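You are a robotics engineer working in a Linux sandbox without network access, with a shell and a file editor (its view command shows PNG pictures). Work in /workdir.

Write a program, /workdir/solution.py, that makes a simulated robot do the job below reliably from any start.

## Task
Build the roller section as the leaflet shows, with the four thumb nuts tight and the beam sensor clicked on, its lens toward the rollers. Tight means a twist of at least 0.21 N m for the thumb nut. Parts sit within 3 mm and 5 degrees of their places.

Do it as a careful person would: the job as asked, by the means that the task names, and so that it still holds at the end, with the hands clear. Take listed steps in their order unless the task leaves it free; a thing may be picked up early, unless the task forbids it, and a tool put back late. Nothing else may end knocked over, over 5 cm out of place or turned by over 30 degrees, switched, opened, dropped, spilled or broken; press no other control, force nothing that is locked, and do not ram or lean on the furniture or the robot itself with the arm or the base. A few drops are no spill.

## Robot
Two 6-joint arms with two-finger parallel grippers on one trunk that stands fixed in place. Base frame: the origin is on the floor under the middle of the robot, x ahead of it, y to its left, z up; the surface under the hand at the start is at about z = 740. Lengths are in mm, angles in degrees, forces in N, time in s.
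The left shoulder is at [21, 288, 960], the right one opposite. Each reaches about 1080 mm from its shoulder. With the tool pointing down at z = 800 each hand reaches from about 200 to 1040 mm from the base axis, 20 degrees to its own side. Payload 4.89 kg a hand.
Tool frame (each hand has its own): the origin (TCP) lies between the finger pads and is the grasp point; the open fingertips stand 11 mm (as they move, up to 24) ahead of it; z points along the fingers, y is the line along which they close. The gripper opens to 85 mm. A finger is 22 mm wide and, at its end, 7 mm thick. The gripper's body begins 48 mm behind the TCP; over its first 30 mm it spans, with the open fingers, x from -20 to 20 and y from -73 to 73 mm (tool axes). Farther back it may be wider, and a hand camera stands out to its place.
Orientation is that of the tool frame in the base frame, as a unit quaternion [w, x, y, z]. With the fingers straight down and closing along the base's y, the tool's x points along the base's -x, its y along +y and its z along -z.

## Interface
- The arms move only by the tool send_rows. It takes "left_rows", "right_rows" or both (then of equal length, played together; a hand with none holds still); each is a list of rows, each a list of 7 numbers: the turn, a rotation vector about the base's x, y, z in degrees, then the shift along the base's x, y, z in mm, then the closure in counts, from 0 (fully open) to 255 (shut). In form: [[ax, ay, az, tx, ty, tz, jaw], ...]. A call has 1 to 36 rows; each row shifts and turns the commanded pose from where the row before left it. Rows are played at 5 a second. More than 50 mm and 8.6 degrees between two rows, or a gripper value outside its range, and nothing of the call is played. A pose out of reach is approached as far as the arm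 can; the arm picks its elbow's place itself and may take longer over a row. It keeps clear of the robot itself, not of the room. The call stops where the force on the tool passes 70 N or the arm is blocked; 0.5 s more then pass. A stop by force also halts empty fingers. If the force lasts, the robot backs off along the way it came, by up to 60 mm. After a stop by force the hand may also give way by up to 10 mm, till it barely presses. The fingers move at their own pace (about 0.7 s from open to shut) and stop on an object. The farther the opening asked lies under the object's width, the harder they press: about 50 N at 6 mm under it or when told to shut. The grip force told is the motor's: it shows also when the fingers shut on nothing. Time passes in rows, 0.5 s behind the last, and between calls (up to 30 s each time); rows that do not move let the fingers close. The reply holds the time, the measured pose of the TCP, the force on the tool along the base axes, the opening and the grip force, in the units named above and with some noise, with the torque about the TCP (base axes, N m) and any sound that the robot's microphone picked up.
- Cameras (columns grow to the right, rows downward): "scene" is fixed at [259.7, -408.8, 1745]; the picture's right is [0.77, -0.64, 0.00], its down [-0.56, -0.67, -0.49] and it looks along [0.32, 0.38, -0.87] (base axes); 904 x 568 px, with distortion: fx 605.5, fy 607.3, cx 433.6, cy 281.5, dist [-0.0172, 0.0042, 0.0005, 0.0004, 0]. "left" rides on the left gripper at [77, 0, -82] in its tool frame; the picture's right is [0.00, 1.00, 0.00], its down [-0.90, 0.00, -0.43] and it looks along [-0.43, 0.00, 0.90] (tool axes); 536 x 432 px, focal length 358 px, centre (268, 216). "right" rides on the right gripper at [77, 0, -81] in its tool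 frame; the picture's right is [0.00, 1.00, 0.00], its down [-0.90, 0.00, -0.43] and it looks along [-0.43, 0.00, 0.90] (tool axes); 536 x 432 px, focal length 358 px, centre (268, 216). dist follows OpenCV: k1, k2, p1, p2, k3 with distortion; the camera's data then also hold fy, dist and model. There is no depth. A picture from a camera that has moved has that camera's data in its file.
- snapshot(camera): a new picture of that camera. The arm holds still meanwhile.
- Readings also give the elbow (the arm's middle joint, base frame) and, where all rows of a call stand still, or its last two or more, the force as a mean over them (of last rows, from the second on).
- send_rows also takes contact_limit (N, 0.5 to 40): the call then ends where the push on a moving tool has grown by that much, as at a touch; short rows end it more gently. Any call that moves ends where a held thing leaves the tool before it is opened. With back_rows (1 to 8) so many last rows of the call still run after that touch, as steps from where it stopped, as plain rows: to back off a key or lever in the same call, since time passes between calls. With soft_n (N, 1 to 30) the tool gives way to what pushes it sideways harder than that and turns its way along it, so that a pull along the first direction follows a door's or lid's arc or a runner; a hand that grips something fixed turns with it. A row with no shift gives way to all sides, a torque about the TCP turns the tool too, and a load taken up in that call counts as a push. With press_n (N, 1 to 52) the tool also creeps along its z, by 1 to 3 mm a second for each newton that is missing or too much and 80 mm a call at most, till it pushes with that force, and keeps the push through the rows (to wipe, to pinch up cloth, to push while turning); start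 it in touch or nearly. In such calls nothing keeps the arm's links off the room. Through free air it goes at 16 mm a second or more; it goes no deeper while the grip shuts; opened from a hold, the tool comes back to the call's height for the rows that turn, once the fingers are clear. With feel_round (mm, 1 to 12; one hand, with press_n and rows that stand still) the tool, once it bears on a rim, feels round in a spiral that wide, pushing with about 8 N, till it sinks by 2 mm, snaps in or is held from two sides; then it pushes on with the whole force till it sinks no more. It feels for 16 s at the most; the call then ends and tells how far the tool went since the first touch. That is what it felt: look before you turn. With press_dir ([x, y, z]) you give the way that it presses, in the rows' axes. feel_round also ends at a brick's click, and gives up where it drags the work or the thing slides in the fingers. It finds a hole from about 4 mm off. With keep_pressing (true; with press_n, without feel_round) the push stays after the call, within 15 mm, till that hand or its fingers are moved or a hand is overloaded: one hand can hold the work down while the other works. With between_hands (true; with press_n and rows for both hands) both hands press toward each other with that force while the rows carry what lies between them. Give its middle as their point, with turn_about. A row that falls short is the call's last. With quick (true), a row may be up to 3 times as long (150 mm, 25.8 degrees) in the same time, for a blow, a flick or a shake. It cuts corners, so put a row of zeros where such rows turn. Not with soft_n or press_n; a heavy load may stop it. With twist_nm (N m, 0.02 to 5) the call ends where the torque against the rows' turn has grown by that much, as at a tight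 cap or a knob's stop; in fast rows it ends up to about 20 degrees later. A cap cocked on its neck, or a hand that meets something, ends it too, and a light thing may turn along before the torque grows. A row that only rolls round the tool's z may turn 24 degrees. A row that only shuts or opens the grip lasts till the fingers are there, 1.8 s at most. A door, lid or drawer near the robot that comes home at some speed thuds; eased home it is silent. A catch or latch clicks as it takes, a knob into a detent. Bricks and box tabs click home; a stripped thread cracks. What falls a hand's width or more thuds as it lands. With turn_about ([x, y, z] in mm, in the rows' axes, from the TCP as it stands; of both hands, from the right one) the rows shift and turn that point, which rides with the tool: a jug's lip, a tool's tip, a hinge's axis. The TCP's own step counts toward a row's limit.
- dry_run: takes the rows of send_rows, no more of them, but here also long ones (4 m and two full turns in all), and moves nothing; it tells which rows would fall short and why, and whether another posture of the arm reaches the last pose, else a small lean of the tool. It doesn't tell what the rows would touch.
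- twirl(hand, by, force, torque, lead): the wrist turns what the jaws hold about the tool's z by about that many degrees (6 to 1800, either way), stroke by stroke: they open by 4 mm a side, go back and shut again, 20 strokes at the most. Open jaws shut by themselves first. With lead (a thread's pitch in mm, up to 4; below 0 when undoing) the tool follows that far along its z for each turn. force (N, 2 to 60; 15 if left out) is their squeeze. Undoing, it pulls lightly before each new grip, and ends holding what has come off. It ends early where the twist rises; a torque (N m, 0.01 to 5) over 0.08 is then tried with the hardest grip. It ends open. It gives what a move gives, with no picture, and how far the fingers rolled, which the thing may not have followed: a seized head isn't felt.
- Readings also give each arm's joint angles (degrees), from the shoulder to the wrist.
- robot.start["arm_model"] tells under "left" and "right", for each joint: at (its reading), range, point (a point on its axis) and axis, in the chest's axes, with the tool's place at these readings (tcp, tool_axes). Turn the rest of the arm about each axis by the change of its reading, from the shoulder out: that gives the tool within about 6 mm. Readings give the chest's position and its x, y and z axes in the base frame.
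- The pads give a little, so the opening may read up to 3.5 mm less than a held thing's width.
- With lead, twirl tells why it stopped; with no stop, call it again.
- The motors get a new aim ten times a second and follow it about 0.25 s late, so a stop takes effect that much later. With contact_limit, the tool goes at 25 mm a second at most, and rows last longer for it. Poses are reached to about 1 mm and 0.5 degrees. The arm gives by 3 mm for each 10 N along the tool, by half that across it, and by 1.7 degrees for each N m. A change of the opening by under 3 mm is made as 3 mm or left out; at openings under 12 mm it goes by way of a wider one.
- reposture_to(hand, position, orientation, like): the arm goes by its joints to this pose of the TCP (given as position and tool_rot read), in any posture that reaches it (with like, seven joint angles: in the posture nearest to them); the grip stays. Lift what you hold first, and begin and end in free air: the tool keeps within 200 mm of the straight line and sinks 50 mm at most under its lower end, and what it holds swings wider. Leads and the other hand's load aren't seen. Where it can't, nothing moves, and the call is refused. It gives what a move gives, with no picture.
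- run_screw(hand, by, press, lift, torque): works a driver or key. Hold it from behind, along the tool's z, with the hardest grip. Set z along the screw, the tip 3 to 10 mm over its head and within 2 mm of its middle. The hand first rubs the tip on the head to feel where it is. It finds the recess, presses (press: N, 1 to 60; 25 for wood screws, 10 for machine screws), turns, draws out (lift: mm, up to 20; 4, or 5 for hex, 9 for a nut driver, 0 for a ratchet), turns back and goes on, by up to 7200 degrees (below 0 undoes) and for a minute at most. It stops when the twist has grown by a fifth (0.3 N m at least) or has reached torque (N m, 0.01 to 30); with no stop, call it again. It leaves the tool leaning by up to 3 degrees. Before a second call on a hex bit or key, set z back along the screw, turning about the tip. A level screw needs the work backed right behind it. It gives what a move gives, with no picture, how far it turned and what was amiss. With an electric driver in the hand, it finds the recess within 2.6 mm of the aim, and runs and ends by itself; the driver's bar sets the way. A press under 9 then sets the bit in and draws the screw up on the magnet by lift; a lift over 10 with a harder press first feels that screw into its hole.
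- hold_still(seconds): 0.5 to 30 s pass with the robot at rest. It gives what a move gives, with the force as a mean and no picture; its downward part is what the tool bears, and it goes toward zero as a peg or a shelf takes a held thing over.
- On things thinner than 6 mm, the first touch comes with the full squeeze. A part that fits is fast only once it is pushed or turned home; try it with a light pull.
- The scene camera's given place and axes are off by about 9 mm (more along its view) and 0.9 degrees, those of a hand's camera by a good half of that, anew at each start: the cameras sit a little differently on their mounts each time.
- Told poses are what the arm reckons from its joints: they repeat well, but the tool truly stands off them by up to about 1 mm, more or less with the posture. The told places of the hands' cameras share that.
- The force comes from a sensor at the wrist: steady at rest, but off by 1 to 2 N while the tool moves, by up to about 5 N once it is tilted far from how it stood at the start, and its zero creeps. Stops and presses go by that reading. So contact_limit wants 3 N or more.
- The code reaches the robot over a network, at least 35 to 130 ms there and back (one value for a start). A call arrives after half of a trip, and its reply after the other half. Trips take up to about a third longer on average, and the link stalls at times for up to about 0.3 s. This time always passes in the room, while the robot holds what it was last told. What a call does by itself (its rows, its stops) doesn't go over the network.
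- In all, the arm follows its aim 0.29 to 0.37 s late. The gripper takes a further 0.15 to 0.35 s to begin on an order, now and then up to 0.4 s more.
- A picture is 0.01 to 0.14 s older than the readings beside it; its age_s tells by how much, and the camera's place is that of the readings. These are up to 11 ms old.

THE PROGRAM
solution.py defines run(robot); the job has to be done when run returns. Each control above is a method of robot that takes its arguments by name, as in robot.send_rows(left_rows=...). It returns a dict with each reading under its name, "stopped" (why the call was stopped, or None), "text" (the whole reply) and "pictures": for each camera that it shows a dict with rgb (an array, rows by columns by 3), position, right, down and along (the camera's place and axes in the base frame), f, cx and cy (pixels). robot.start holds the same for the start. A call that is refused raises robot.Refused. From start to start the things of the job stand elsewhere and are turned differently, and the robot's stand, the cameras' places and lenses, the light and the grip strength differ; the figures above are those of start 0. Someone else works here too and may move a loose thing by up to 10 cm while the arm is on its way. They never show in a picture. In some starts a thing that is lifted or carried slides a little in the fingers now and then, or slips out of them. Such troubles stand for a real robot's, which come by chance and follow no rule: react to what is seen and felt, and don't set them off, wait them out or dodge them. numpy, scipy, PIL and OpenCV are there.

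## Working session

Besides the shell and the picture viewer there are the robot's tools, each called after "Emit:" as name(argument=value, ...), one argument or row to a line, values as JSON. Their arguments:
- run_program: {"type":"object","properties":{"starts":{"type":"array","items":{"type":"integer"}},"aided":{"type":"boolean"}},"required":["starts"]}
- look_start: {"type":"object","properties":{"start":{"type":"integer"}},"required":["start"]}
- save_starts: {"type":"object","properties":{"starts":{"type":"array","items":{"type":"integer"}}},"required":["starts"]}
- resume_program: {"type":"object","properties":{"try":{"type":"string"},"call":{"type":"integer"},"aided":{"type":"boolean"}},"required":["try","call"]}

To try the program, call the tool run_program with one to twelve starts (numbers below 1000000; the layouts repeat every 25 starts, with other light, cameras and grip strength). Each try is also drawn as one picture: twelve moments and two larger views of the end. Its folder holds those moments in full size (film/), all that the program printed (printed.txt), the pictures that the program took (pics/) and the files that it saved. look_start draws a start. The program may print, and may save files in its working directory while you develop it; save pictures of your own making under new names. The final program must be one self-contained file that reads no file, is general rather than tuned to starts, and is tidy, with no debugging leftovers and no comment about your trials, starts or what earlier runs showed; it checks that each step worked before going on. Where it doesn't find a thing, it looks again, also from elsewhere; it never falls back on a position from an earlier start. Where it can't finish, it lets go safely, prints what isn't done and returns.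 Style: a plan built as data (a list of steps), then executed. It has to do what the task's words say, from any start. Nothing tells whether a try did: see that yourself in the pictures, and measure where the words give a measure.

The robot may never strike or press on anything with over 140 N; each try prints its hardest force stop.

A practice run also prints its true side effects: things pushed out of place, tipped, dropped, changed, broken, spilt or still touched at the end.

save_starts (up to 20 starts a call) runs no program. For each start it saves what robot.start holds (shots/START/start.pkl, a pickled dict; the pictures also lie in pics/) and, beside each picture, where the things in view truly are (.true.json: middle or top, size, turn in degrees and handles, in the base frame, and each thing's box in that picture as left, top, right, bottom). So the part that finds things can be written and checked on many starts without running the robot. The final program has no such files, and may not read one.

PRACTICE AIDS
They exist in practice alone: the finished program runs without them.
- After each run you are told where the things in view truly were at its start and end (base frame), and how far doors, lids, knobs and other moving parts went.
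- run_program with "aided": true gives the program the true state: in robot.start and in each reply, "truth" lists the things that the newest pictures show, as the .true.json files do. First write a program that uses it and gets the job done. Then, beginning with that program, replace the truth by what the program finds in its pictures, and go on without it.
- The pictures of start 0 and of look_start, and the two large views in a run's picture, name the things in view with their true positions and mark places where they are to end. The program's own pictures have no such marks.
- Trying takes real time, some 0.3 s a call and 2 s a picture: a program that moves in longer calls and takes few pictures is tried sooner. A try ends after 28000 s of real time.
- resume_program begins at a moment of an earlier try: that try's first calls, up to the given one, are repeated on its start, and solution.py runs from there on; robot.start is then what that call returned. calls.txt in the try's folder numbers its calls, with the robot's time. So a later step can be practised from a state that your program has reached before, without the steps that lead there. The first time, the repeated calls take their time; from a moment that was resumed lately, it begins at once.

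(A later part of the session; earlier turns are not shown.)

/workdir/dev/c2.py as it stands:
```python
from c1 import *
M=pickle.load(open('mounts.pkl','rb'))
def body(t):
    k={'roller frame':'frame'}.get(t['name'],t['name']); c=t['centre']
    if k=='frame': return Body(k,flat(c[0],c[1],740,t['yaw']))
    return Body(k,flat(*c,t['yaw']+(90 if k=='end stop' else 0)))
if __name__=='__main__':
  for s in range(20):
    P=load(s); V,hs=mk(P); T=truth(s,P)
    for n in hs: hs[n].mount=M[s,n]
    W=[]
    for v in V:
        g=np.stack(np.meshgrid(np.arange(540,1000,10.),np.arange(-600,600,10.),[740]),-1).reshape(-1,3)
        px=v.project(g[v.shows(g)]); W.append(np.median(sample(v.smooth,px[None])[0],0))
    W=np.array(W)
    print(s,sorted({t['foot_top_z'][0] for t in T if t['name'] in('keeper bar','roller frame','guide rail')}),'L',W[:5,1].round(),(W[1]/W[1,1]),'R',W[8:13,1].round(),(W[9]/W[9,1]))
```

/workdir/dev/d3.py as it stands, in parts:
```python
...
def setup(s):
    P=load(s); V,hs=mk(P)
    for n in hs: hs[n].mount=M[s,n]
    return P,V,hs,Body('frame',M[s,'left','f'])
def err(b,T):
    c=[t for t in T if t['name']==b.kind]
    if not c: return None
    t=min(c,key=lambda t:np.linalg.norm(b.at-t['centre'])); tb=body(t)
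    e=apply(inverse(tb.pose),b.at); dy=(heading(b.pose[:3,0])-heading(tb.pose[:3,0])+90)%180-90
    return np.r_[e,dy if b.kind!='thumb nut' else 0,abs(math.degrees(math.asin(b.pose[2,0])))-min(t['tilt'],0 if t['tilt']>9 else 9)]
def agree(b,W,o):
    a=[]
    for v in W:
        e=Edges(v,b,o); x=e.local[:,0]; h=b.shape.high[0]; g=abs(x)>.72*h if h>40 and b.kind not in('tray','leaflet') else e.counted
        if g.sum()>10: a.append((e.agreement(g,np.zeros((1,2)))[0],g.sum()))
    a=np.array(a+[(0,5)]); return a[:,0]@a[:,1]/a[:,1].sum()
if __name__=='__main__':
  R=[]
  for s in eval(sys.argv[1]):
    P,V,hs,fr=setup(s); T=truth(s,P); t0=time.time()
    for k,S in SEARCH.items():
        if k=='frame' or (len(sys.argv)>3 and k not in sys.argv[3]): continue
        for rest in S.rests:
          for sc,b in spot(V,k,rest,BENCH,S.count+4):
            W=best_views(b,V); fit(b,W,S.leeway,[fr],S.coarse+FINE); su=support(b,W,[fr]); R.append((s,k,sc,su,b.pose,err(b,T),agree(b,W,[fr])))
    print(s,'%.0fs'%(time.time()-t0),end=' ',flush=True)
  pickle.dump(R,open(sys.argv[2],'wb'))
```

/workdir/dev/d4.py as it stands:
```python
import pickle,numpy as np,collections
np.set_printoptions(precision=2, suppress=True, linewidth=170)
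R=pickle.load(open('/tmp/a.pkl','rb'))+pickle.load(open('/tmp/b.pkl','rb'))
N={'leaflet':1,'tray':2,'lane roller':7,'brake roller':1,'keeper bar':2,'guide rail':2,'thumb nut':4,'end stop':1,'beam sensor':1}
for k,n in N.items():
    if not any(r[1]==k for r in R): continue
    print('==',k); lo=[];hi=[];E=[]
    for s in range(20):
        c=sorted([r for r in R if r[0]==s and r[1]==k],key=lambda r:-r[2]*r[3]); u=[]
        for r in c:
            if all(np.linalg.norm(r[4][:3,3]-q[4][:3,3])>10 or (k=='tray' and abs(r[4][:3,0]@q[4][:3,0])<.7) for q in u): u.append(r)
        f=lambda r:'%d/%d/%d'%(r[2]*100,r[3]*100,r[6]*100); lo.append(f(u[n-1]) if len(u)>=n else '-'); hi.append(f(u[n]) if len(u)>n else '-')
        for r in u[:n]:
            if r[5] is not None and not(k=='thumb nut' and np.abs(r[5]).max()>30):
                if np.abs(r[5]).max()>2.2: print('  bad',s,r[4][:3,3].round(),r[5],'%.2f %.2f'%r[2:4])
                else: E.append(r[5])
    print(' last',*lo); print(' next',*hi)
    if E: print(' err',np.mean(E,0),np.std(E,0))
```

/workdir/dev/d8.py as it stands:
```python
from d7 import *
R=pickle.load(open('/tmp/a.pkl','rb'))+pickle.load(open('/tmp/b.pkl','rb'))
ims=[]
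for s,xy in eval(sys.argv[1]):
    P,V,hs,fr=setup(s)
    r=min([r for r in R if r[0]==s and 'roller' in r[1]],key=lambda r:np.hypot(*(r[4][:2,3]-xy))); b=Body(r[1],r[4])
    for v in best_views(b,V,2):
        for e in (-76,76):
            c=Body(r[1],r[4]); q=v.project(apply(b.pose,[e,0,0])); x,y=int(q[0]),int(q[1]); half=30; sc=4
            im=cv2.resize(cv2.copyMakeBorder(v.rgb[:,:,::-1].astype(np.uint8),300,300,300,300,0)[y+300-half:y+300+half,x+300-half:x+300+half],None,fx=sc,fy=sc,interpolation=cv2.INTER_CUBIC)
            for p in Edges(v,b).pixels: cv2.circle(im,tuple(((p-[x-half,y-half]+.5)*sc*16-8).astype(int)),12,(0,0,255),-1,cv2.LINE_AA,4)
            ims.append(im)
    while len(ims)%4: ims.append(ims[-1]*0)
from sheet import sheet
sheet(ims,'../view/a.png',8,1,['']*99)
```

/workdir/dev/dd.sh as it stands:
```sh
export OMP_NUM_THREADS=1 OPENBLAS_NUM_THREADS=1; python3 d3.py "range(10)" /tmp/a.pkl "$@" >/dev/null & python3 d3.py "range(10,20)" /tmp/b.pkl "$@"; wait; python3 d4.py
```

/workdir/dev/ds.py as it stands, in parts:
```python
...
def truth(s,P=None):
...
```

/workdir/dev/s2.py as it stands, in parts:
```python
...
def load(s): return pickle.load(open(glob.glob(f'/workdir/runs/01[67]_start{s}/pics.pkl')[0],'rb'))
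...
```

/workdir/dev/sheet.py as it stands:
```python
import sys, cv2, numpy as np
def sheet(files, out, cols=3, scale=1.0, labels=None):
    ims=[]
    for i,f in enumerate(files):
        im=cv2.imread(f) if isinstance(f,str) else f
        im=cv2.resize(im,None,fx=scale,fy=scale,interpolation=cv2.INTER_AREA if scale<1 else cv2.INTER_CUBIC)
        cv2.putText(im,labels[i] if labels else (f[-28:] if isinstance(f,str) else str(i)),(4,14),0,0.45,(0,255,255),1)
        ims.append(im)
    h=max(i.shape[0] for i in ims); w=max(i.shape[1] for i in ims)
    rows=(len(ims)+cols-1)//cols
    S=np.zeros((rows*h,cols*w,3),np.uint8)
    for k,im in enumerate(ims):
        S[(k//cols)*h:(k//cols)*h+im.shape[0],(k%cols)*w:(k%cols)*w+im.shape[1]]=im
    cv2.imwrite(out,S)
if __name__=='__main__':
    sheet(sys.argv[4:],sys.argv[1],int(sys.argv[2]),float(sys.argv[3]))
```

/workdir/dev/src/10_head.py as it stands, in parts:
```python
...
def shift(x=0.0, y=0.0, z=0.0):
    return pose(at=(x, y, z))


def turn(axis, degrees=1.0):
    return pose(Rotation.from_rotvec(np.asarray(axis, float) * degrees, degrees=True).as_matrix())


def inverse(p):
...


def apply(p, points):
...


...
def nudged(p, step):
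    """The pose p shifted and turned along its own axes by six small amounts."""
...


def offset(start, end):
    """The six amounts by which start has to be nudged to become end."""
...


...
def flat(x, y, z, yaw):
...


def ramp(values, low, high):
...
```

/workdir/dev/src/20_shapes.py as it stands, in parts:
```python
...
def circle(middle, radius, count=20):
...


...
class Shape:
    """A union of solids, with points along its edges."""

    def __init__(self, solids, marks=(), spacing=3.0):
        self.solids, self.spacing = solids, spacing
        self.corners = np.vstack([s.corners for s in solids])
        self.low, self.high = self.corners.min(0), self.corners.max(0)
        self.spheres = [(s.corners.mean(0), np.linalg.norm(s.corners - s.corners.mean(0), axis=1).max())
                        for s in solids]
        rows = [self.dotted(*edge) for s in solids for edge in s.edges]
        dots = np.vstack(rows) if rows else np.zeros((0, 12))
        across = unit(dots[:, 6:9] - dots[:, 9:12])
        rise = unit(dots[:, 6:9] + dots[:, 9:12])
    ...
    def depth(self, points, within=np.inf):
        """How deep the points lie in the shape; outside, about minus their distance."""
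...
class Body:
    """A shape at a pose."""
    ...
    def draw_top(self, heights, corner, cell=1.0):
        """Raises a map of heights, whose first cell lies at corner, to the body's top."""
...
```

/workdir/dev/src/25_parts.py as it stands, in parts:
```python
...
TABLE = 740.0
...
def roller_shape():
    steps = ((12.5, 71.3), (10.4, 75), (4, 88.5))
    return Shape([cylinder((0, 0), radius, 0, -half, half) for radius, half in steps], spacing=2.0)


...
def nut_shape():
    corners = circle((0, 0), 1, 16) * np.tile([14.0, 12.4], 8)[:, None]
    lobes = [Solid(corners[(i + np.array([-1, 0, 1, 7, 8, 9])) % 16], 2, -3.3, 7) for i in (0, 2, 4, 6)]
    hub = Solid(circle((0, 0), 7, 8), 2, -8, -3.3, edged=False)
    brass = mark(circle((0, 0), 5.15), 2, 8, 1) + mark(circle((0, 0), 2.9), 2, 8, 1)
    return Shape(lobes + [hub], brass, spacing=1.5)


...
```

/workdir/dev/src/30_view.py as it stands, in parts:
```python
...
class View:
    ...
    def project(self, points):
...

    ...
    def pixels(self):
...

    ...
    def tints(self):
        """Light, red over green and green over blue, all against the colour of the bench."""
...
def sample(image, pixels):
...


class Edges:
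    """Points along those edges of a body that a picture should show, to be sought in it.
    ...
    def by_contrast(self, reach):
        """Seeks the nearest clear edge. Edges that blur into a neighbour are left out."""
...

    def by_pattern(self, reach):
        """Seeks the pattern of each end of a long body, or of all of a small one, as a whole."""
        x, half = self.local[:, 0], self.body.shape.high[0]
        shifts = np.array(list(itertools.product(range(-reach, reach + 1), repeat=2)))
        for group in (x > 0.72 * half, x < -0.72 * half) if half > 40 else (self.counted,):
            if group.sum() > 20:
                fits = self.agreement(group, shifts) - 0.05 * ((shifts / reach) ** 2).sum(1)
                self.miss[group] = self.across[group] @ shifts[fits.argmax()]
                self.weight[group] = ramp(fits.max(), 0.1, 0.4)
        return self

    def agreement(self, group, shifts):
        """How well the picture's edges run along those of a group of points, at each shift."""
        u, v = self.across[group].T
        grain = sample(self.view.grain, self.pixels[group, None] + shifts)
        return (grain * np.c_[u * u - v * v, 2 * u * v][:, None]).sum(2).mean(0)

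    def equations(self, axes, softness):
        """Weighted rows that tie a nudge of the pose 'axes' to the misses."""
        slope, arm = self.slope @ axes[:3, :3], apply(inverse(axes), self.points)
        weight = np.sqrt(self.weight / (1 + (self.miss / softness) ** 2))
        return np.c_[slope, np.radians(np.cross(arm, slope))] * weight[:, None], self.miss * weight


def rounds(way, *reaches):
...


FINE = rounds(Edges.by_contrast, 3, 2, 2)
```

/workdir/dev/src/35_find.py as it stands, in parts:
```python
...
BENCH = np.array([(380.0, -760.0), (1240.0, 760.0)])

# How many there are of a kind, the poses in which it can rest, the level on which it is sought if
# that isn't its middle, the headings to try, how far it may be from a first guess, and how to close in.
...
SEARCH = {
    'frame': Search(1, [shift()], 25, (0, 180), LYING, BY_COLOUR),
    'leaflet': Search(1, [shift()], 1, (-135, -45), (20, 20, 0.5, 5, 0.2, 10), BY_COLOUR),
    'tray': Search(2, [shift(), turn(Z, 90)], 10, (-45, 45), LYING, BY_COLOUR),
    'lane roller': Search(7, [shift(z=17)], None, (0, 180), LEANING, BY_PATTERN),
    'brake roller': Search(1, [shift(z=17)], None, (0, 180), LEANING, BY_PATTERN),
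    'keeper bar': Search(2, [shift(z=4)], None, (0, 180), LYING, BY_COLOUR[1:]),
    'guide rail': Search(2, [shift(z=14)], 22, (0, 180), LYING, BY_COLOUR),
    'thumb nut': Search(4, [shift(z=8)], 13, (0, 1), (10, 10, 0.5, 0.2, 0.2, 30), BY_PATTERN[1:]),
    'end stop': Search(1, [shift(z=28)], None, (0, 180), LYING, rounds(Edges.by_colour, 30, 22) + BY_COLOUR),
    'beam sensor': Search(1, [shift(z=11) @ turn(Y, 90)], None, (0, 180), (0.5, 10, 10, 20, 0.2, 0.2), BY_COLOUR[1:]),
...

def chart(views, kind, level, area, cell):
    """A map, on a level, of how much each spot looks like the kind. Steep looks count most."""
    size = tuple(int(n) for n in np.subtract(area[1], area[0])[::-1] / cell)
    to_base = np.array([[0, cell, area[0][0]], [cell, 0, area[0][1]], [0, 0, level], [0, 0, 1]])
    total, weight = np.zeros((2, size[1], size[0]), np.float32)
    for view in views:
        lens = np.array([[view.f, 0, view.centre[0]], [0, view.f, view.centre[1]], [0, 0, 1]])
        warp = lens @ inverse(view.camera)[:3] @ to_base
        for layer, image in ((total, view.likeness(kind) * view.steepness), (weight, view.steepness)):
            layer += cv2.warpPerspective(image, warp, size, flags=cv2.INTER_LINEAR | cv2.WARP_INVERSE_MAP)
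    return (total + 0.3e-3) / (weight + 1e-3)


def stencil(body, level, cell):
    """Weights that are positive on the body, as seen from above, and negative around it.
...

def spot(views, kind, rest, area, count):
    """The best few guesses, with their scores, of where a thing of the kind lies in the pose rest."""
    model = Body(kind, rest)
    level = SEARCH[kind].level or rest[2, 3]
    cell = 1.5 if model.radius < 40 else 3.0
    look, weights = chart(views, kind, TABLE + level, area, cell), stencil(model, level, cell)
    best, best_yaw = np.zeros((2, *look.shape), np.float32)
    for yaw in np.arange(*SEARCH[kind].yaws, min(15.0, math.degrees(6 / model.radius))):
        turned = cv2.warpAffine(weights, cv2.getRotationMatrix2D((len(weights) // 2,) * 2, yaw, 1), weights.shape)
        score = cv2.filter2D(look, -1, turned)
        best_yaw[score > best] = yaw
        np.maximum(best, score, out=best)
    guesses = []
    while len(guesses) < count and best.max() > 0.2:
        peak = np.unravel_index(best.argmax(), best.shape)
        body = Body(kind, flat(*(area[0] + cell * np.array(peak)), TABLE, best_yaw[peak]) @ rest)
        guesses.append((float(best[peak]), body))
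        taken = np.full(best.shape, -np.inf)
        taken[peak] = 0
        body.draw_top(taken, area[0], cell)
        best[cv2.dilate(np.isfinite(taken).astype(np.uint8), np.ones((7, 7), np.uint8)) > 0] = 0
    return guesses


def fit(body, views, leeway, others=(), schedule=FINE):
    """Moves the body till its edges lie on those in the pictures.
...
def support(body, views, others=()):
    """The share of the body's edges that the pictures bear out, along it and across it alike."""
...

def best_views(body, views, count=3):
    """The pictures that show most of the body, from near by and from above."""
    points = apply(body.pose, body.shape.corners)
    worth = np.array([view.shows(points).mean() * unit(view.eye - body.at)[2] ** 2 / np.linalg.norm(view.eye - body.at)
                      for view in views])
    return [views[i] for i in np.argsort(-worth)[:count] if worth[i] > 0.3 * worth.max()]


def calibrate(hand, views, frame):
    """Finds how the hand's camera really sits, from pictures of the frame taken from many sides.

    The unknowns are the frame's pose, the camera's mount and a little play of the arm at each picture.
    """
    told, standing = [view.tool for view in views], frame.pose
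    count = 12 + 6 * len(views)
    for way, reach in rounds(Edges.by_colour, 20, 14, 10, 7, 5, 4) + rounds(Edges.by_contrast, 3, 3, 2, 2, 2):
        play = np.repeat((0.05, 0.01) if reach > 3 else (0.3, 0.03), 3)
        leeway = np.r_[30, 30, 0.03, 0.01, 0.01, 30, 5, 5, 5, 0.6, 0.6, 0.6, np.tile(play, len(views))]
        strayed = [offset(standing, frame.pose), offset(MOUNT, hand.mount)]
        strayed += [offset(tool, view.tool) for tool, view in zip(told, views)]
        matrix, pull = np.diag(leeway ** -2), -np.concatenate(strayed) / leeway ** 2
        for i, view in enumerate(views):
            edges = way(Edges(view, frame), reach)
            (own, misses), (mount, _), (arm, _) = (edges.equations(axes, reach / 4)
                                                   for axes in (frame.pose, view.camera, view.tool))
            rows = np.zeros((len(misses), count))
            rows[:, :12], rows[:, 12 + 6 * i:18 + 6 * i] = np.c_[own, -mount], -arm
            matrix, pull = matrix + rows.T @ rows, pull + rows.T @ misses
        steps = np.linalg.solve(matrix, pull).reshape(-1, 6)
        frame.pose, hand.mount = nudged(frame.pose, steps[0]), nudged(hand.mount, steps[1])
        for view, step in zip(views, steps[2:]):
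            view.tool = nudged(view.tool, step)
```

View /workdir/view/a.png

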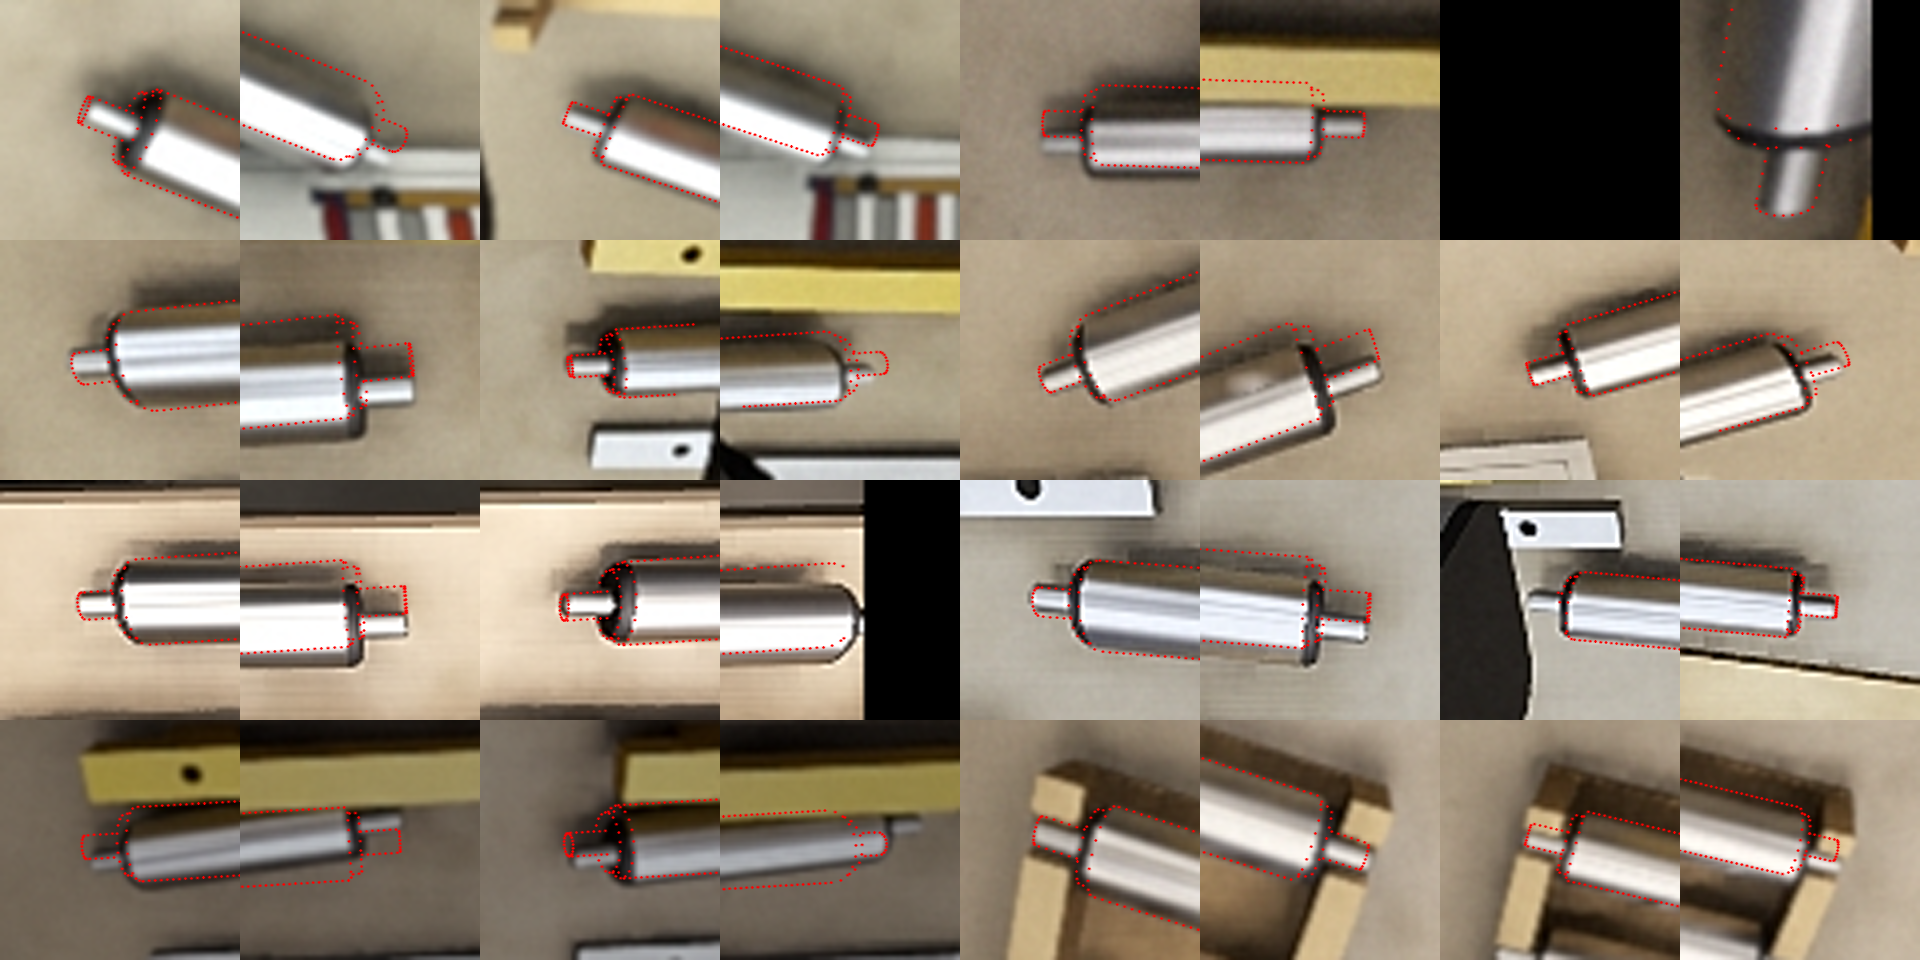

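```bash
cd /workdir/dev; python3 - <<'E'
p='src/20_shapes.py'; s=open(p).read()
s=s.replace('''    """A union of solids, with points along its edges."""

    def __init__(self, solids, marks=(), spacing=3.0):
        self.solids, self.spacing = solids, spacing''','''    """A union of solids, with points along its edges and points at which it shines."""

    def __init__(self, solids, marks=(), spacing=3.0, shiny=()):
        self.solids, self.spacing, self.shiny = solids, spacing, np.reshape(shiny, (-1, 3))''')
open(p,'w').write(s)
p='src/25_parts.py'; s=open(p).read()
s=s.replace("for radius, half in steps], spacing=2.0)","for radius, half in steps], spacing=2.0,\n                 shiny=[(side * x, 0, 0) for x in (80, 82, 84, 86) for side in (-1, 1)])")
s=s.replace("brass, spacing=1.5)","brass, spacing=1.5, shiny=[(x, y, 8) for x, y in circle((0, 0), 4, 8)])")
open(p,'w').write(s)
p='src/30_view.py'; s=open(p).read()
a=s.index("    def by_pattern"); b=s.index("    def equations")
s=s[:a]+'''    def by_pattern(self, reach):
        """Seeks the pattern of each end of a long body, or of all of a small one, as a whole."""
        shape, shifts = self.body.shape, np.array(list(itertools.product(range(-reach, reach + 1), repeat=2)))
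        for end in (-1, 1) if shape.high[0] > 40 else (0,):
            group, shiny = (end * points[:, 0] >= 0.76 * abs(end) * shape.high[0] for points in (self.local, shape.shiny))
            if group.sum() > 20:
                fits = self.agreement(group, shifts)
                spots = self.view.project(apply(self.body.pose, shape.shiny[shiny]))
                dullness = ramp(-sample(self.view.tints[0], spots[:, None] + shifts), -1.1, -0.5).mean(0)
                best = (fits - 0.3 * dullness - 0.05 * ((shifts / reach) ** 2).sum(1)).argmax()
                self.miss[group], self.weight[group] = self.across[group] @ shifts[best], ramp(fits[best], 0.1, 0.4)
        return self

    def agreement(self, group, shifts):
        """How well the picture's edges run along those of a group of points, at each shift."""
        u, v = self.across[group].T
        grain = sample(self.view.grain, self.pixels[group, None] + shifts)
        fits = (grain * np.c_[u * u - v * v, 2 * u * v][:, None]).sum(2)
        lengthwise = np.abs(self.ways[group, 0]) > 0.7
        return sum(fits[part].sum(0) / (part.sum() + 1) for part in (lengthwise, ~lengthwise)) / 2

'''+s[b:]
open(p,'w').write(s)
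p='src/35_find.py'; s=open(p).read()
a=s.index("    'lane roller': Search"); b=s.index("    'keeper bar': Search"); c=s.index("    'thumb nut': Search"); d=s.index("    'end stop': Search"); e=s.index("}\n\n\ndef chart")
s=s[:a]+s[b:c]+s[d:e]+s[c:d]+s[a:b]+s[e:]
s=s.replace('''def calibrate''','''def clash(body, other):
    """Whether two bodies would stand in each other."""
    if np.linalg.norm(body.at - other.at) > body.radius + other.radius:
        return False
    inner = np.vstack([0.9 * body.shape.dots[::3, :3], np.zeros(3)])
    return bool((other.shape.depth(apply(inverse(other.pose) @ body.pose, inner), 0) > 0).mean() > 0.04
                or (body.kind == other.kind and np.linalg.norm(body.at - other.at) < 15))


def near(body, bodies, within=120.0):
    return [other for other in bodies
            if other is not body and np.linalg.norm(other.at - body.at) < body.radius + other.radius + within]


def find(views, kind, count, known, area=BENCH):
    """Up to count things of the kind that the pictures show, besides the known bodies."""
    search, found = SEARCH[kind], []
    for rest in search.rests:
        for score, body in spot(views, kind, rest, area, count + search.spare):
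            if any(clash(body, other) for other in known if other.kind != 'tray'):
                continue
            own, others = best_views(body, views), near(body, known, 20)
            fit(body, own, search.leeway, others, search.coarse + FINE)
            found.append((support(body, own, others), score, body))
    return found


def calibrate''')
s=s.replace("count + search.spare","count + 12")
open(p,'w').write(s)
s=open('d3.py').read()
a=s.index("    for k,S in SEARCH"); b=s.index("    print(s,'%.0fs")
s=s[:a]+'''    known=[fr]
    for k,S in SEARCH.items():
        if k=='frame': continue
        c=sorted(find(V,k,S.count,known),key=lambda a:-a[0]*a[1]); acc=[]
        for su,sc,b in c:
            if any(clash(b,o) for o in acc): continue
            R.append((s,k,sc,su,b.pose,err(b,T),agree(b,best_views(b,V),near(b,known,20))))
            if len(acc)<S.count and su>.3: acc.append(b)
        known+=acc
'''+s[b:]
open('d3.py','w').write(s)
E
bash dd.sh
```

```text
10 9s 11 9s 12 9s 13 9s 14 8s 15 8s 16 8s 17 8s 18 8s 19 8s == leaflet
 last 65/49/46 70/40/44 61/47/48 72/56/54 68/52/51 72/43/43 72/70/60 58/50/45 73/45/51 72/55/54 69/45/37 72/45/48 73/47/58 65/49/42 72/49/52 72/51/53 63/60/50 72/55/53 70/47/55 73/75/58
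 next 32/28/23 36/27/20 36/21/19 35/33/31 35/20/22 30/29/11 41/15/15 39/21/15 34/27/21 34/35/23 34/26/14 37/30/17 33/24/20 33/31/22 33/26/24 33/26/24 31/32/23 37/19/19 40/20/22 34/32/16
== tray
 last 57/63/50 55/56/38 50/59/43 73/34/35 63/49/38 52/32/46 65/59/45 54/49/51 62/64/51 48/55/41 53/47/28 74/44/38 72/70/44 51/44/46 60/44/42 61/60/46 55/66/42 65/17/46 58/64/43 45/39/33
 next 50/16/12 52/19/12 23/23/18 54/21/27 32/19/17 23/30/24 31/24/18 41/12/12 44/12/2 22/17/16 33/24/12 24/18/25 36/16/8 55/36/20 39/32/21 26/26/16 49/19/17 62/10/13 21/14/9 20/10/9
== lane roller
  bad 2 [ 812. -224.  762.] [-0.15  0.99 -2.28  0.42  0.42] 0.67 0.81
  bad 2 [1011. -232.  751.] [ 2.28  0.79 -0.63 -3.18  6.15] 0.60 0.46
  bad 2 [1064.  130.  756.] [-323.19  -92.59    4.16  -11.54    0.83] 0.45 0.26
  bad 4 [561. 150. 755.] [ 73.69 -76.03  -9.28  -0.71   0.51] 0.76 0.33
  bad 5 [ 765. -281.  761.] [-0.54  1.06 -3.38 -0.05  0.03] 0.70 0.77
  bad 5 [578. -88. 746.] [-0.56  3.14 -6.07  2.75  5.64] 0.59 0.74
  bad 6 [1068. -236.  757.] [-58.96 209.02  -6.76  13.45   0.22] 0.50 0.27
  bad 7 [1053.  363.  755.] [-0.1  -0.4   2.56 -1.48  1.56] 0.58 0.85
  bad 7 [793. 332. 760.] [ 0.36 -0.26 -3.74  1.14  2.96] 0.80 0.58
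  bad 7 [1079. -323.  759.] [-6.8  -3.05  6.68  3.63  5.52] 0.67 0.66
  bad 8 [935. 356. 752.] [ 0.47 -0.36 -3.07 -0.16  2.59] 0.80 0.64
  bad 9 [804. 346. 761.] [-1.27  1.35 -3.23 -0.12  0.2 ] 0.71 0.81
  bad 10 [636. 296. 758.] [-2.12 -0.85 -6.32  0.24  4.58] 0.59 0.53
  bad 10 [1006. -135.  753.] [ 11.44 214.85  -1.98 -43.24   1.  ] 0.44 0.44
  bad 11 [664. 105. 755.] [-192.32   42.26    2.71   -0.57    1.37] 0.63 0.27
  bad 13 [758. 338. 762.] [-0.55  0.34 -2.41  0.15  0.43] 0.80 0.82
  bad 13 [ 952. -289.  755.] [-0.93 -1.68  2.97  0.08  0.9 ] 0.81 0.78
  bad 14 [ 709. -428.  755.] [-0.03 -0.6   2.81  0.74  2.45] 0.84 0.58
  bad 17 [911. 406. 755.] [ 0.1  -0.14  0.19 -0.13 -3.45] 0.73 0.83
  bad 17 [709. 379. 761.] [ 0.33 -0.3  -2.97  0.26  2.63] 0.60 0.77
  bad 17 [1043. -287.  752.] [-4.19  0.29  0.06 -1.9   4.8 ] 0.79 0.50
  bad 17 [ 585. -226.  746.] [-2.51 -4.19 -5.69 -3.39  4.5 ] 0.70 0.53
  bad 17 [633. 303. 753.] [ 33.63  -9.    -7.28 -17.67   2.2 ] 0.54 0.26
  bad 18 [693. 442. 749.] [ 0.33  0.79 -2.88  0.09  2.15] 0.81 0.66
  bad 18 [ 691. -383.  756.] [ 0.81  0.11  0.22  0.57 -4.67] 0.61 0.78
  bad 19 [ 952. -251.  756.] [-0.2  -0.52  0.53 -0.3  -2.79] 0.75 0.69
 last 52/86/42 66/78/43 44/25/3 65/58/35 75/32/15 59/73/37 49/26/9 66/66/34 43/67/35 65/78/39 44/44/17 63/26/11 42/71/41 66/79/38 50/66/36 60/76/38 53/76/35 53/26/12 61/77/33 56/53/34
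 next 59/35/7 74/36/13 44/14/10 74/22/14 43/26/8 69/28/14 51/24/11 45/38/10 46/28/2 71/29/10 43/18/4 42/35/17 63/27/18 72/29/14 74/31/8 51/33/10 61/16/8 46/27/8 55/34/12 68/21/17
 err [-0.02 -0.17  0.37  0.01  0.37] [0.47 0.53 0.97 0.32 0.45]
== brake roller
  bad 1 [ 754. -345.  761.] [ 0.34  0.85 -2.58  0.22  1.01] 0.78 0.64
  bad 10 [ 761. -334.  762.] [ 0.8   1.77 -2.48  0.6   1.37] 0.79 0.72
 last 83/85/53 78/63/46 82/53/35 79/70/35 80/61/33 80/76/41 77/81/54 76/55/30 79/63/38 78/58/37 78/71/45 86/85/49 85/89/53 78/81/41 78/59/42 86/90/44 82/78/36 79/59/38 82/64/38 80/68/45
 next 27/24/13 33/19/0 24/17/0 30/23/0 22/19/3 32/25/10 32/21/13 - 23/17/-3 32/16/7 31/12/-1 21/8/4 20/19/1 26/23/9 36/25/13 20/3/-1 - 34/23/15 20/15/5 20/10/-1
 err [-0.27  0.38  0.01  0.15  0.36] [0.53 0.7  1.1  0.43 0.45]
== keeper bar
 last 86/97/81 87/96/81 81/55/25 84/84/74 74/79/78 87/93/77 61/82/66 93/93/76 90/95/81 90/95/78 86/81/67 57/87/81 82/92/79 87/96/78 90/93/79 80/89/68 68/90/76 66/89/80 85/92/74 90/92/74
 next 36/22/3 78/17/17 43/30/-4 38/17/2 43/27/10 38/21/7 37/20/6 37/33/1 65/26/34 71/21/17 62/19/23 64/31/18 36/27/8 70/21/26 42/29/5 35/37/18 37/21/18 70/13/12 47/28/17 62/15/15
 err [ 0.11 -0.1   0.09 -0.03  0.03] [0.56 0.46 0.15 0.29 0.03]
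== guide rail
 last 64/89/66 77/88/74 71/81/71 79/74/71 87/73/69 49/86/63 78/75/67 89/84/73 74/86/72 73/82/66 88/72/65 71/89/67 87/85/73 55/86/63 71/81/69 74/83/59 86/95/73 73/72/65 80/90/75 73/84/67
 next 33/14/9 42/13/16 24/11/4 33/7/11 40/17/21 - 20/10/1 38/7/13 34/11/10 21/6/4 22/18/8 32/19/14 38/12/14 20/11/6 - 35/11/10 41/10/14 24/19/14 40/30/24 32/8/12
 err [-0.07 -0.08  0.02  0.01  0.03] [0.44 0.4  0.18 0.3  0.03]
== thumb nut
 last 77/77/48 87/70/56 56/80/56 71/59/45 47/86/66 62/77/50 40/84/60 71/69/48 52/86/66 72/69/49 42/82/64 42/67/47 52/79/66 69/83/60 52/79/58 66/60/45 69/70/43 54/64/47 53/82/65 58/72/59
 next 60/26/12 50/36/18 53/26/7 35/36/11 46/27/11 47/42/16 38/33/32 42/38/5 39/42/11 41/25/15 33/19/5 36/48/18 45/14/1 37/45/11 37/36/14 39/33/15 39/41/7 50/27/18 39/26/6 46/24/6
 err [ 0.13 -0.07  0.08  0.    0.  ] [0.55 0.54 0.08 0.   0.  ]
== end stop
 last 38/84/52 41/82/50 42/77/50 43/79/48 52/69/43 60/82/46 43/78/49 44/71/45 43/74/47 51/72/45 43/70/45 44/88/54 46/77/45 42/81/48 46/75/44 40/78/47 43/80/51 42/65/45 46/81/43 42/78/47
 next - - - - - - - - - - - - - - - - - - - -
 err [-0.04 -0.08 -0.05 -0.07  0.03] [0.75 0.85 0.18 0.3  0.02]
== beam sensor
 last 68/86/65 83/87/70 77/94/74 81/90/70 80/75/60 67/84/61 82/69/57 75/79/63 91/73/55 77/84/68 88/74/63 76/91/71 89/80/57 80/86/66 75/94/71 73/87/66 69/86/67 84/80/66 73/82/65 83/83/64
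 next - - 24/33/23 - - - - - - - - - - - - - - - - -
```

```bash
cd /workdir/dev; python3 d8.py "[(5,(578,-88)),(7,(793,332)),(7,(1079,-323)),(10,(636,296)),(14,(709,-428)),(17,(1043,-287)),(17,(585,-226)),(5,(765,-281)),(18,(693,442)),(8,(935,356))]"
```

```text
(no output)
```

View /workdir/view/a.png

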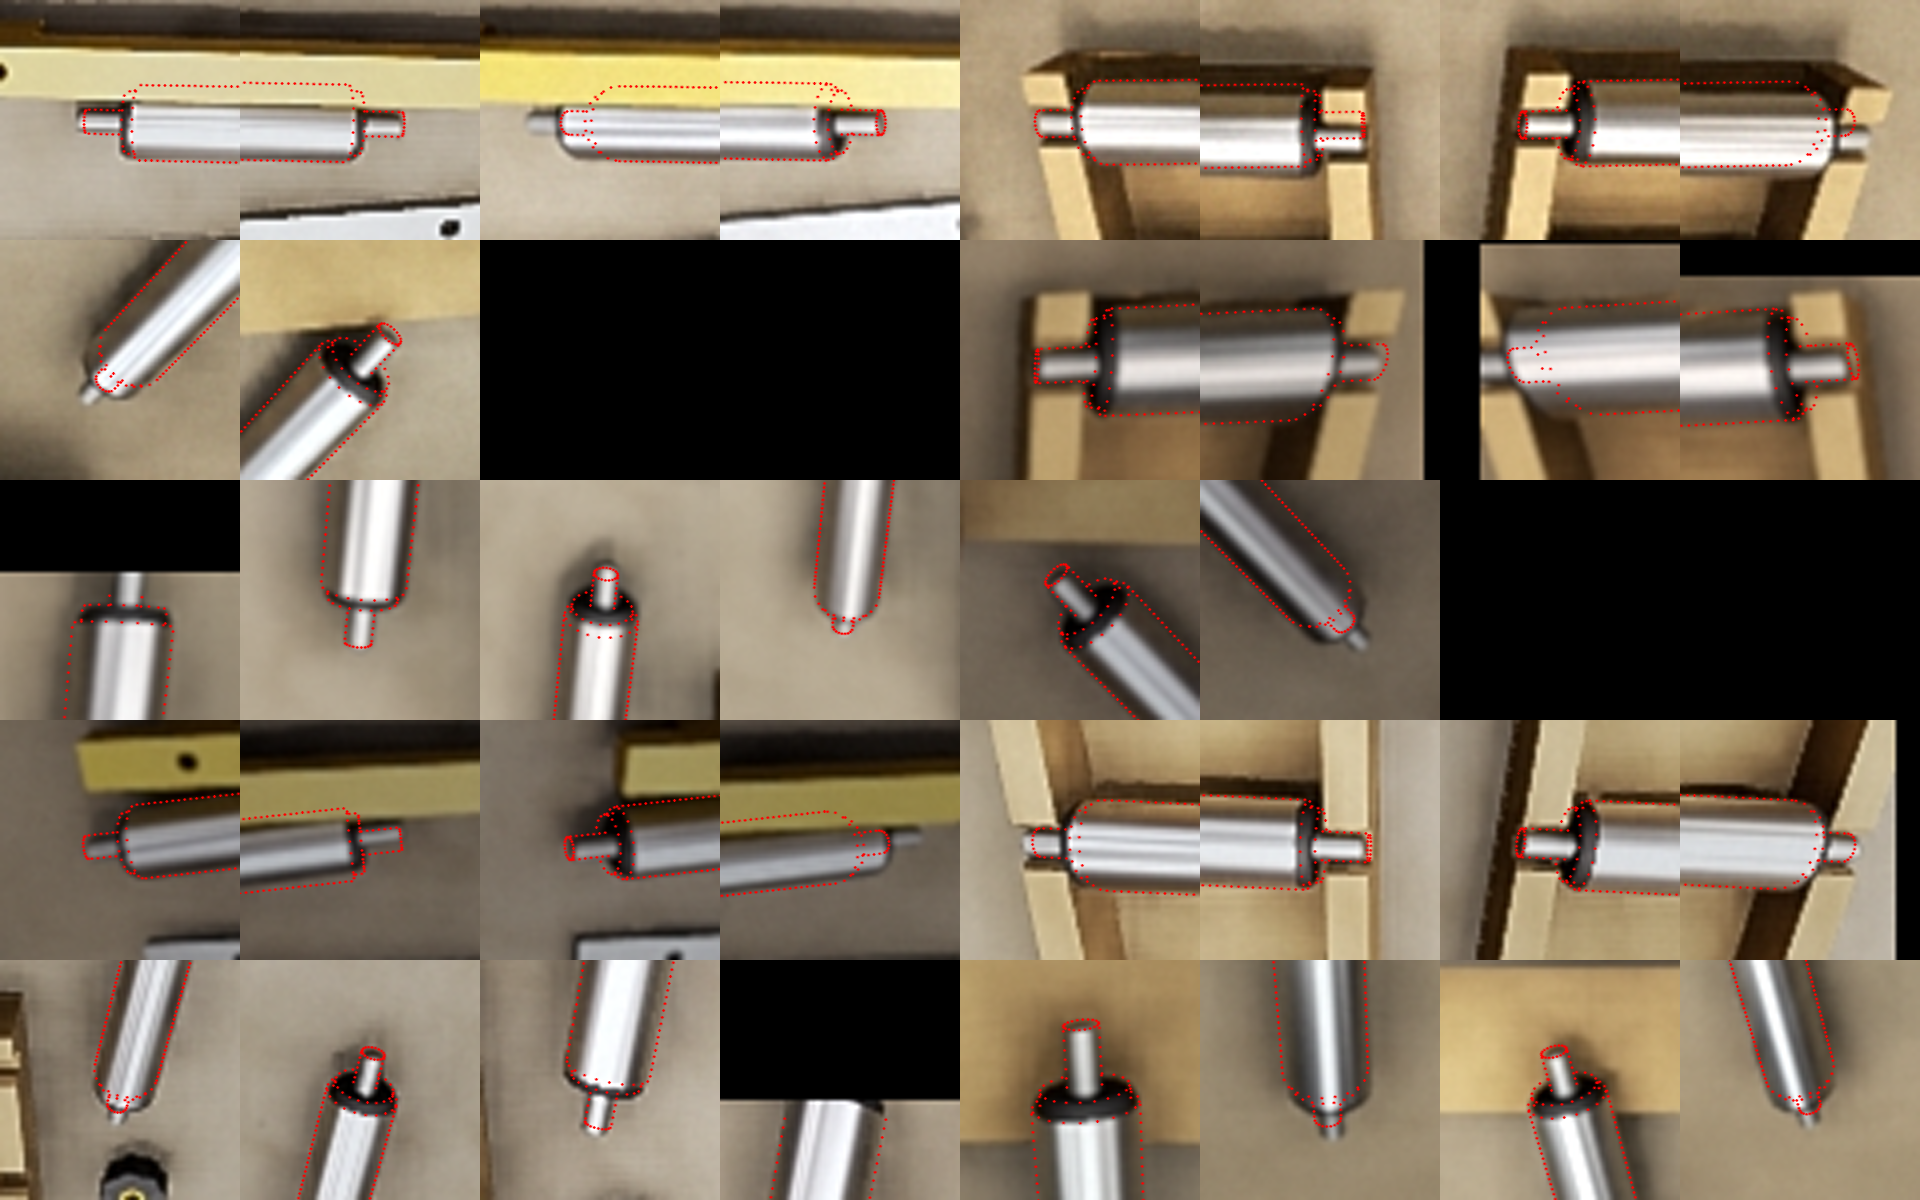

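```bash
cd /workdir/dev; python3 - <<'E'
p='src/30_view.py'; s=open(p).read()
a=s.index("    def by_pattern"); b=s.index("    def agreement")
s=s[:a]+'''    def ends(self):
        """For each end of a long body, or for all of a small one: its edge points and its shiny points."""
        shape = self.body.shape
        for end in (-1, 1) if shape.high[0] > 40 else (0,):
            group, shiny = (end * points[:, 0] >= 0.76 * abs(end) * shape.high[0] for points in (self.local, shape.shiny))
            if group.sum() > 15:
                yield group, shape.shiny[shiny]

    def by_pattern(self, reach):
        """Seeks the pattern of each end as a whole."""
        shifts = np.array(list(itertools.product(range(-reach, reach + 1), repeat=2)))
        for group, shiny in self.ends():
            fits = self.agreement(group, shifts)
            spots = self.view.project(apply(self.body.pose, shiny))
            dullness = ramp(-sample(self.view.tints[0], spots[:, None] + shifts), -1.0, -0.5).mean(0)
            best = (fits - 0.2 * dullness - 0.05 * ((shifts / reach) ** 2).sum(1)).argmax()
            self.miss[group], self.weight[group] = self.across[group] @ shifts[best], ramp(fits[best], 0.1, 0.4)
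        return self

'''+s[b:]
open(p,'w').write(s)

p='src/35_find.py'; s=open(p).read()
a=s.index("# How many there"); b=s.index("def chart")
s=s[:a]+'''# A stance is a way to rest on the bench: a pose, and how far a thing may be off it along and
# about the base axes, if it lies along x.
LYING, LEANING = np.array([10, 10, 0.5, 0.2, 0.2, 30]), np.array([10, 10, 6, 0.01, 4, 10])
ROLLER_STANCES = [(shift(z=17), LEANING), (shift(z=12.5), LYING), (shift(z=24), LYING), (shift(z=20.5), LEANING / 2)]
SENSOR_STANCES = [(shift(z=11) @ turn(Y, 90), LYING), (shift(z=20), LYING),
                  (shift(z=13) @ turn(Y, 90) @ turn(Z, 90), LYING)]

# Per kind: how many there are, their stances, the level and the headings at which they are
# sought, and the rounds by which a fit closes in from a first guess.
Search = namedtuple('Search', 'count stances level yaws coarse')
BY_COLOUR, BY_PATTERN = rounds(Edges.by_colour, 16, 10, 6, 4), rounds(Edges.by_pattern, 14, 8, 4)
SEARCH = {
    'frame': Search(1, [(shift(), LYING)], 25, (0, 180), BY_COLOUR),
    'leaflet': Search(1, [(shift(), LYING * (2, 2, 1, 25, 1, 1))], 1, (-135, -45), BY_COLOUR),
    'tray': Search(2, [(shift(), LYING), (turn(Z, 90), LYING)], 10, (0, 180), BY_COLOUR),
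    'keeper bar': Search(2, [(shift(z=4), LYING)], 6, (0, 180), BY_COLOUR[1:]),
    'guide rail': Search(2, [(shift(z=14), LYING)], 22, (0, 180), BY_COLOUR),
    'end stop': Search(1, [(shift(z=28), LYING)], 28, (0, 180), rounds(Edges.by_colour, 30, 22) + BY_COLOUR),
    'beam sensor': Search(1, SENSOR_STANCES, 11, (0, 180), BY_COLOUR),
    'thumb nut': Search(4, [(shift(z=8), LYING)], 13, (0, 1), BY_PATTERN[1:]),
    'lane roller': Search(7, ROLLER_STANCES, 17, (0, 180), BY_PATTERN),
    'brake roller': Search(1, ROLLER_STANCES, 17, (0, 180), BY_PATTERN),
}
BELIEVED = 0.38


'''+s[b:]
a=s.index("def spot"); b=s.index("def best_views")
s=s[:a]+'''def spot(views, kind, area=BENCH):
    """Guesses, the best first, of where on the bench a thing of the kind lies."""
    search = SEARCH[kind]
    model = Body(kind, search.stances[0][0])
    cell = 1.5 if model.radius < 40 else 3.0
    look, weights = chart(views, kind, TABLE + search.level, area, cell), stencil(model, search.level, cell)
    best, best_yaw = np.zeros((2, *look.shape), np.float32)
    for yaw in np.arange(*search.yaws, min(15.0, math.degrees(6 / model.radius))):
        turned = cv2.warpAffine(weights, cv2.getRotationMatrix2D((len(weights) // 2,) * 2, yaw, 1), weights.shape)
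        score = cv2.filter2D(look, -1, turned)
        best_yaw[score > best] = yaw
        np.maximum(best, score, out=best)
    while best.max() > 0.2:
        peak = np.unravel_index(best.argmax(), best.shape)
        place = flat(*(area[0] + cell * np.array(peak)), TABLE, best_yaw[peak])
        yield place
        taken = np.full(best.shape, -np.inf)
        taken[peak] = 0
        Body(kind, place @ model.pose).draw_top(taken, area[0], cell)
        best[cv2.dilate(np.isfinite(taken).astype(np.uint8), np.ones((5, 5), np.uint8)) > 0] = 0


def fit(body, views, leeway, others=(), schedule=FINE):
    """Moves the body till its edges lie on those in the pictures.

    Leeway tells how far it may be off at first, along and about its own axes.
    """
    first, stiffness = body.pose, 1 / np.square(leeway)
    for way, reach in schedule:
        matrix, pull = np.diag(stiffness), -stiffness * offset(first, body.pose)
        for view in views:
            rows, misses = way(Edges(view, body, others), reach).equations(body.pose, reach / 4)
            matrix, pull = matrix + rows.T @ rows / 4, pull + rows.T @ misses / 4
        body.pose = nudged(body.pose, np.linalg.solve(matrix, pull))


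def in_own_axes(leeway, rest):
    """The leeway along and about the axes of a body that is turned by rest."""
    return (np.reshape(leeway, (2, 3)) @ np.abs(rest[:3, :3]).round()).ravel()


def belief(body, views, others=()):
    """How well the pictures bear out the body's edges and the pattern of its ends (0 to 1)."""
    hits, counts = np.zeros((2, 3))
    for view in views:
        edges = Edges(view, body, others).by_contrast(2)
        good = edges.weight * (np.abs(edges.miss) < 0.6 + 0.5 * np.linalg.norm(edges.slope, axis=1))
        lengthwise = np.abs(edges.ways[:, 0]) > 0.7
        for i, group in enumerate((lengthwise, ~lengthwise)):
            hits[i], counts[i] = hits[i] + good[group].sum(), counts[i] + edges.counted[group].sum()
        for group, _ in edges.ends():
            hits[2] += edges.agreement(group, np.zeros((1, 2)))[0] * group.sum()
            counts[2] += group.sum()
    along, across, pattern = hits / (counts + 3)
    return float(math.sqrt(along * across) + pattern) / 2


'''+s[b:]
a=s.index("def clash"); b=s.index("def calibrate")
s=s[:a]+'''def near(body, bodies, within=20.0):
    return [other for other in bodies
            if other is not body and np.linalg.norm(other.at - body.at) < body.radius + other.radius + within]


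def clash(body, other):
    """Whether two bodies would stand in each other."""
    inner = np.outer(np.linspace(-0.8, 0.8, 17), body.shape.high * X) + (body.shape.low + body.shape.high) / 2
    if body.kind == other.kind == 'tray':
        return np.linalg.norm(body.at - other.at) < 170
    return (other.shape.depth(apply(inverse(other.pose) @ body.pose, inner), 0) > 0).mean() > 0.1


def best_stance(kind, place, views, known):
    """The body that explains a guess best, and the belief in it."""
    tries = []
    for rest, leeway in SEARCH[kind].stances:
        body = Body(kind, place @ rest)
        own, others = best_views(body, views), near(body, known)
        fit(body, own, in_own_axes(leeway, rest), others, SEARCH[kind].coarse + FINE)
        tries.append((belief(body, own, others) - 0.005 * leeway[2], body))
        if tries[0][0] < 0.15 and kind.endswith('roller'):
            break
    return max(tries, key=lambda entry: entry[0])


def find(views, kind, count, known, area=BENCH):
    """Up to count things of the kind that the pictures show, besides the known bodies."""
    guesses, found = [], []
    for place in itertools.islice(spot(views, kind, area), count + (16 if kind == 'lane roller' else 6)):
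        guesses.append(best_stance(kind, place, views, known))
        found = []
        for trust, body in sorted(guesses, key=lambda entry: -entry[0]):
            if trust > BELIEVED - 0.1 * (kind == 'tray') and not any(clash(body, other) for other in near(body, known + found)):
                found.append(body)
                body.trust = trust
        if len(found) >= count and found[count - 1].trust > 0.52:
            break
    return found[:count]


'''+s[b:]
open(p,'w').write(s)
s=open('d3.py').read()
a=s.index("def agree"); 
s=s[:a]+'''if __name__=='__main__':
  R=[]
  for s in eval(sys.argv[1]):
    P,V,hs,fr=setup(s); T=truth(s,P); t0=time.time(); known=[fr]
    for k,S in SEARCH.items():
        if k=='frame': continue
        f=find(V,k,S.count,known); known+=f
        R+=[(s,k,b.trust,0,b.pose,err(b,T)) for b in f]
    print(s,'%.0fs'%(time.time()-t0),end=' ',flush=True)
  pickle.dump(R,open(sys.argv[2],'wb'))
'''
open('d3.py','w').write(s)
open('d4.py','w').write('''import pickle,numpy as np
np.set_printoptions(precision=2, suppress=True, linewidth=170)
R=pickle.load(open('/tmp/a.pkl','rb'))+pickle.load(open('/tmp/b.pkl','rb'))
N={'leaflet':1,'tray':2,'lane roller':7,'brake roller':1,'keeper bar':2,'guide rail':2,'thumb nut':4,'end stop':1,'beam sensor':1}
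print()
for k,n in N.items():
    lo=[];E=[];bad=[]
    for s in range(20):
        u=[r for r in R if r[0]==s and r[1]==k]
        lo.append('%d'%(u[-1][2]*100) if len(u)==n else '-%d'%(n-len(u)))
        for r in u:
            if r[5] is not None and not(k=='thumb nut' and np.abs(r[5]).max()>30):
                if np.abs(r[5]).max()>2.2: bad.append(('  bad',s,r[4][:3,3].round(),r[5],'%.2f'%r[2]))
                else: E.append(r[5])
    print(k,*lo,*((np.mean(E,0),np.std(E,0)) if E else ()))
    for b in bad: print(*b)
''')
E
bash dd.sh
```

```text
10 9s 11 10s 12 9s 13 9s 14 10s 15 10s 16 8s 17 9s 18 11s 19 8s 
leaflet 48 45 42 52 48 45 63 48 47 52 38 48 53 40 50 50 58 53 61 67
tray -1 45 47 39 33 40 45 -1 52 44 41 37 51 28 42 36 47 29 46 33
lane roller 52 59 -1 45 -1 55 -1 50 50 52 -1 -1 54 53 48 51 52 -1 51 43 [-0.04 -0.15  0.3   0.03  0.05] [0.49 0.44 0.47 0.3  0.2 ]
  bad 0 [945. 364. 757.] [ 0.92  1.16  2.24  0.34 -2.17] 0.52
  bad 2 [ 812. -224.  762.] [-0.13  1.02 -2.4   0.4   0.36] 0.49
  bad 7 [1051.  363.  757.] [-0.16 -2.37  5.06 -1.32  1.18] 0.55
  bad 7 [1083. -326.  757.] [-2.43 -2.47  5.37  0.8   1.04] 0.50
  bad 13 [ 952. -289.  757.] [-1.21 -2.5   4.83  0.23  1.09] 0.54
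  bad 17 [911. 406. 756.] [ 0.1  -0.28  0.61 -0.06 -3.74] 0.60
  bad 18 [ 691. -383.  756.] [ 0.82  0.08  0.17  0.58 -4.68] 0.51
  bad 19 [ 952. -251.  756.] [-0.17 -0.59  0.71 -0.25 -2.94] 0.50
brake roller 66 55 44 51 50 56 63 47 48 47 57 63 69 57 47 65 54 45 46 53 [-0.11  0.17  0.17  0.08  0.03] [0.45 0.52 0.5  0.32 0.05]
  bad 17 [ 901. -289.  762.] [ 1.01  2.31 -1.74  0.88  0.56] 0.45
keeper bar 87 83 41 83 81 84 73 85 87 86 74 83 85 86 85 78 83 84 82 83 [ 0.11 -0.12  0.09 -0.03  0.03] [0.56 0.46 0.15 0.29 0.03]
guide rail 77 79 72 72 70 75 71 78 77 74 68 78 78 74 74 71 81 68 81 75 [-0.07 -0.08  0.02  0.01  0.03] [0.44 0.4  0.18 0.3  0.03]
thumb nut 61 63 62 52 62 64 70 58 63 59 66 57 62 62 69 52 57 55 61 66 [ 0.13 -0.06  0.08  0.    0.  ] [0.54 0.55 0.08 0.   0.  ]
end stop 67 64 60 62 54 62 63 55 58 57 55 69 59 63 58 61 62 54 60 61 [-0.05 -0.1  -0.06 -0.07  0.03] [0.76 0.86 0.18 0.31 0.02]
beam sensor 75 78 84 80 67 72 63 71 64 76 69 81 69 76 83 76 77 73 71 73
```

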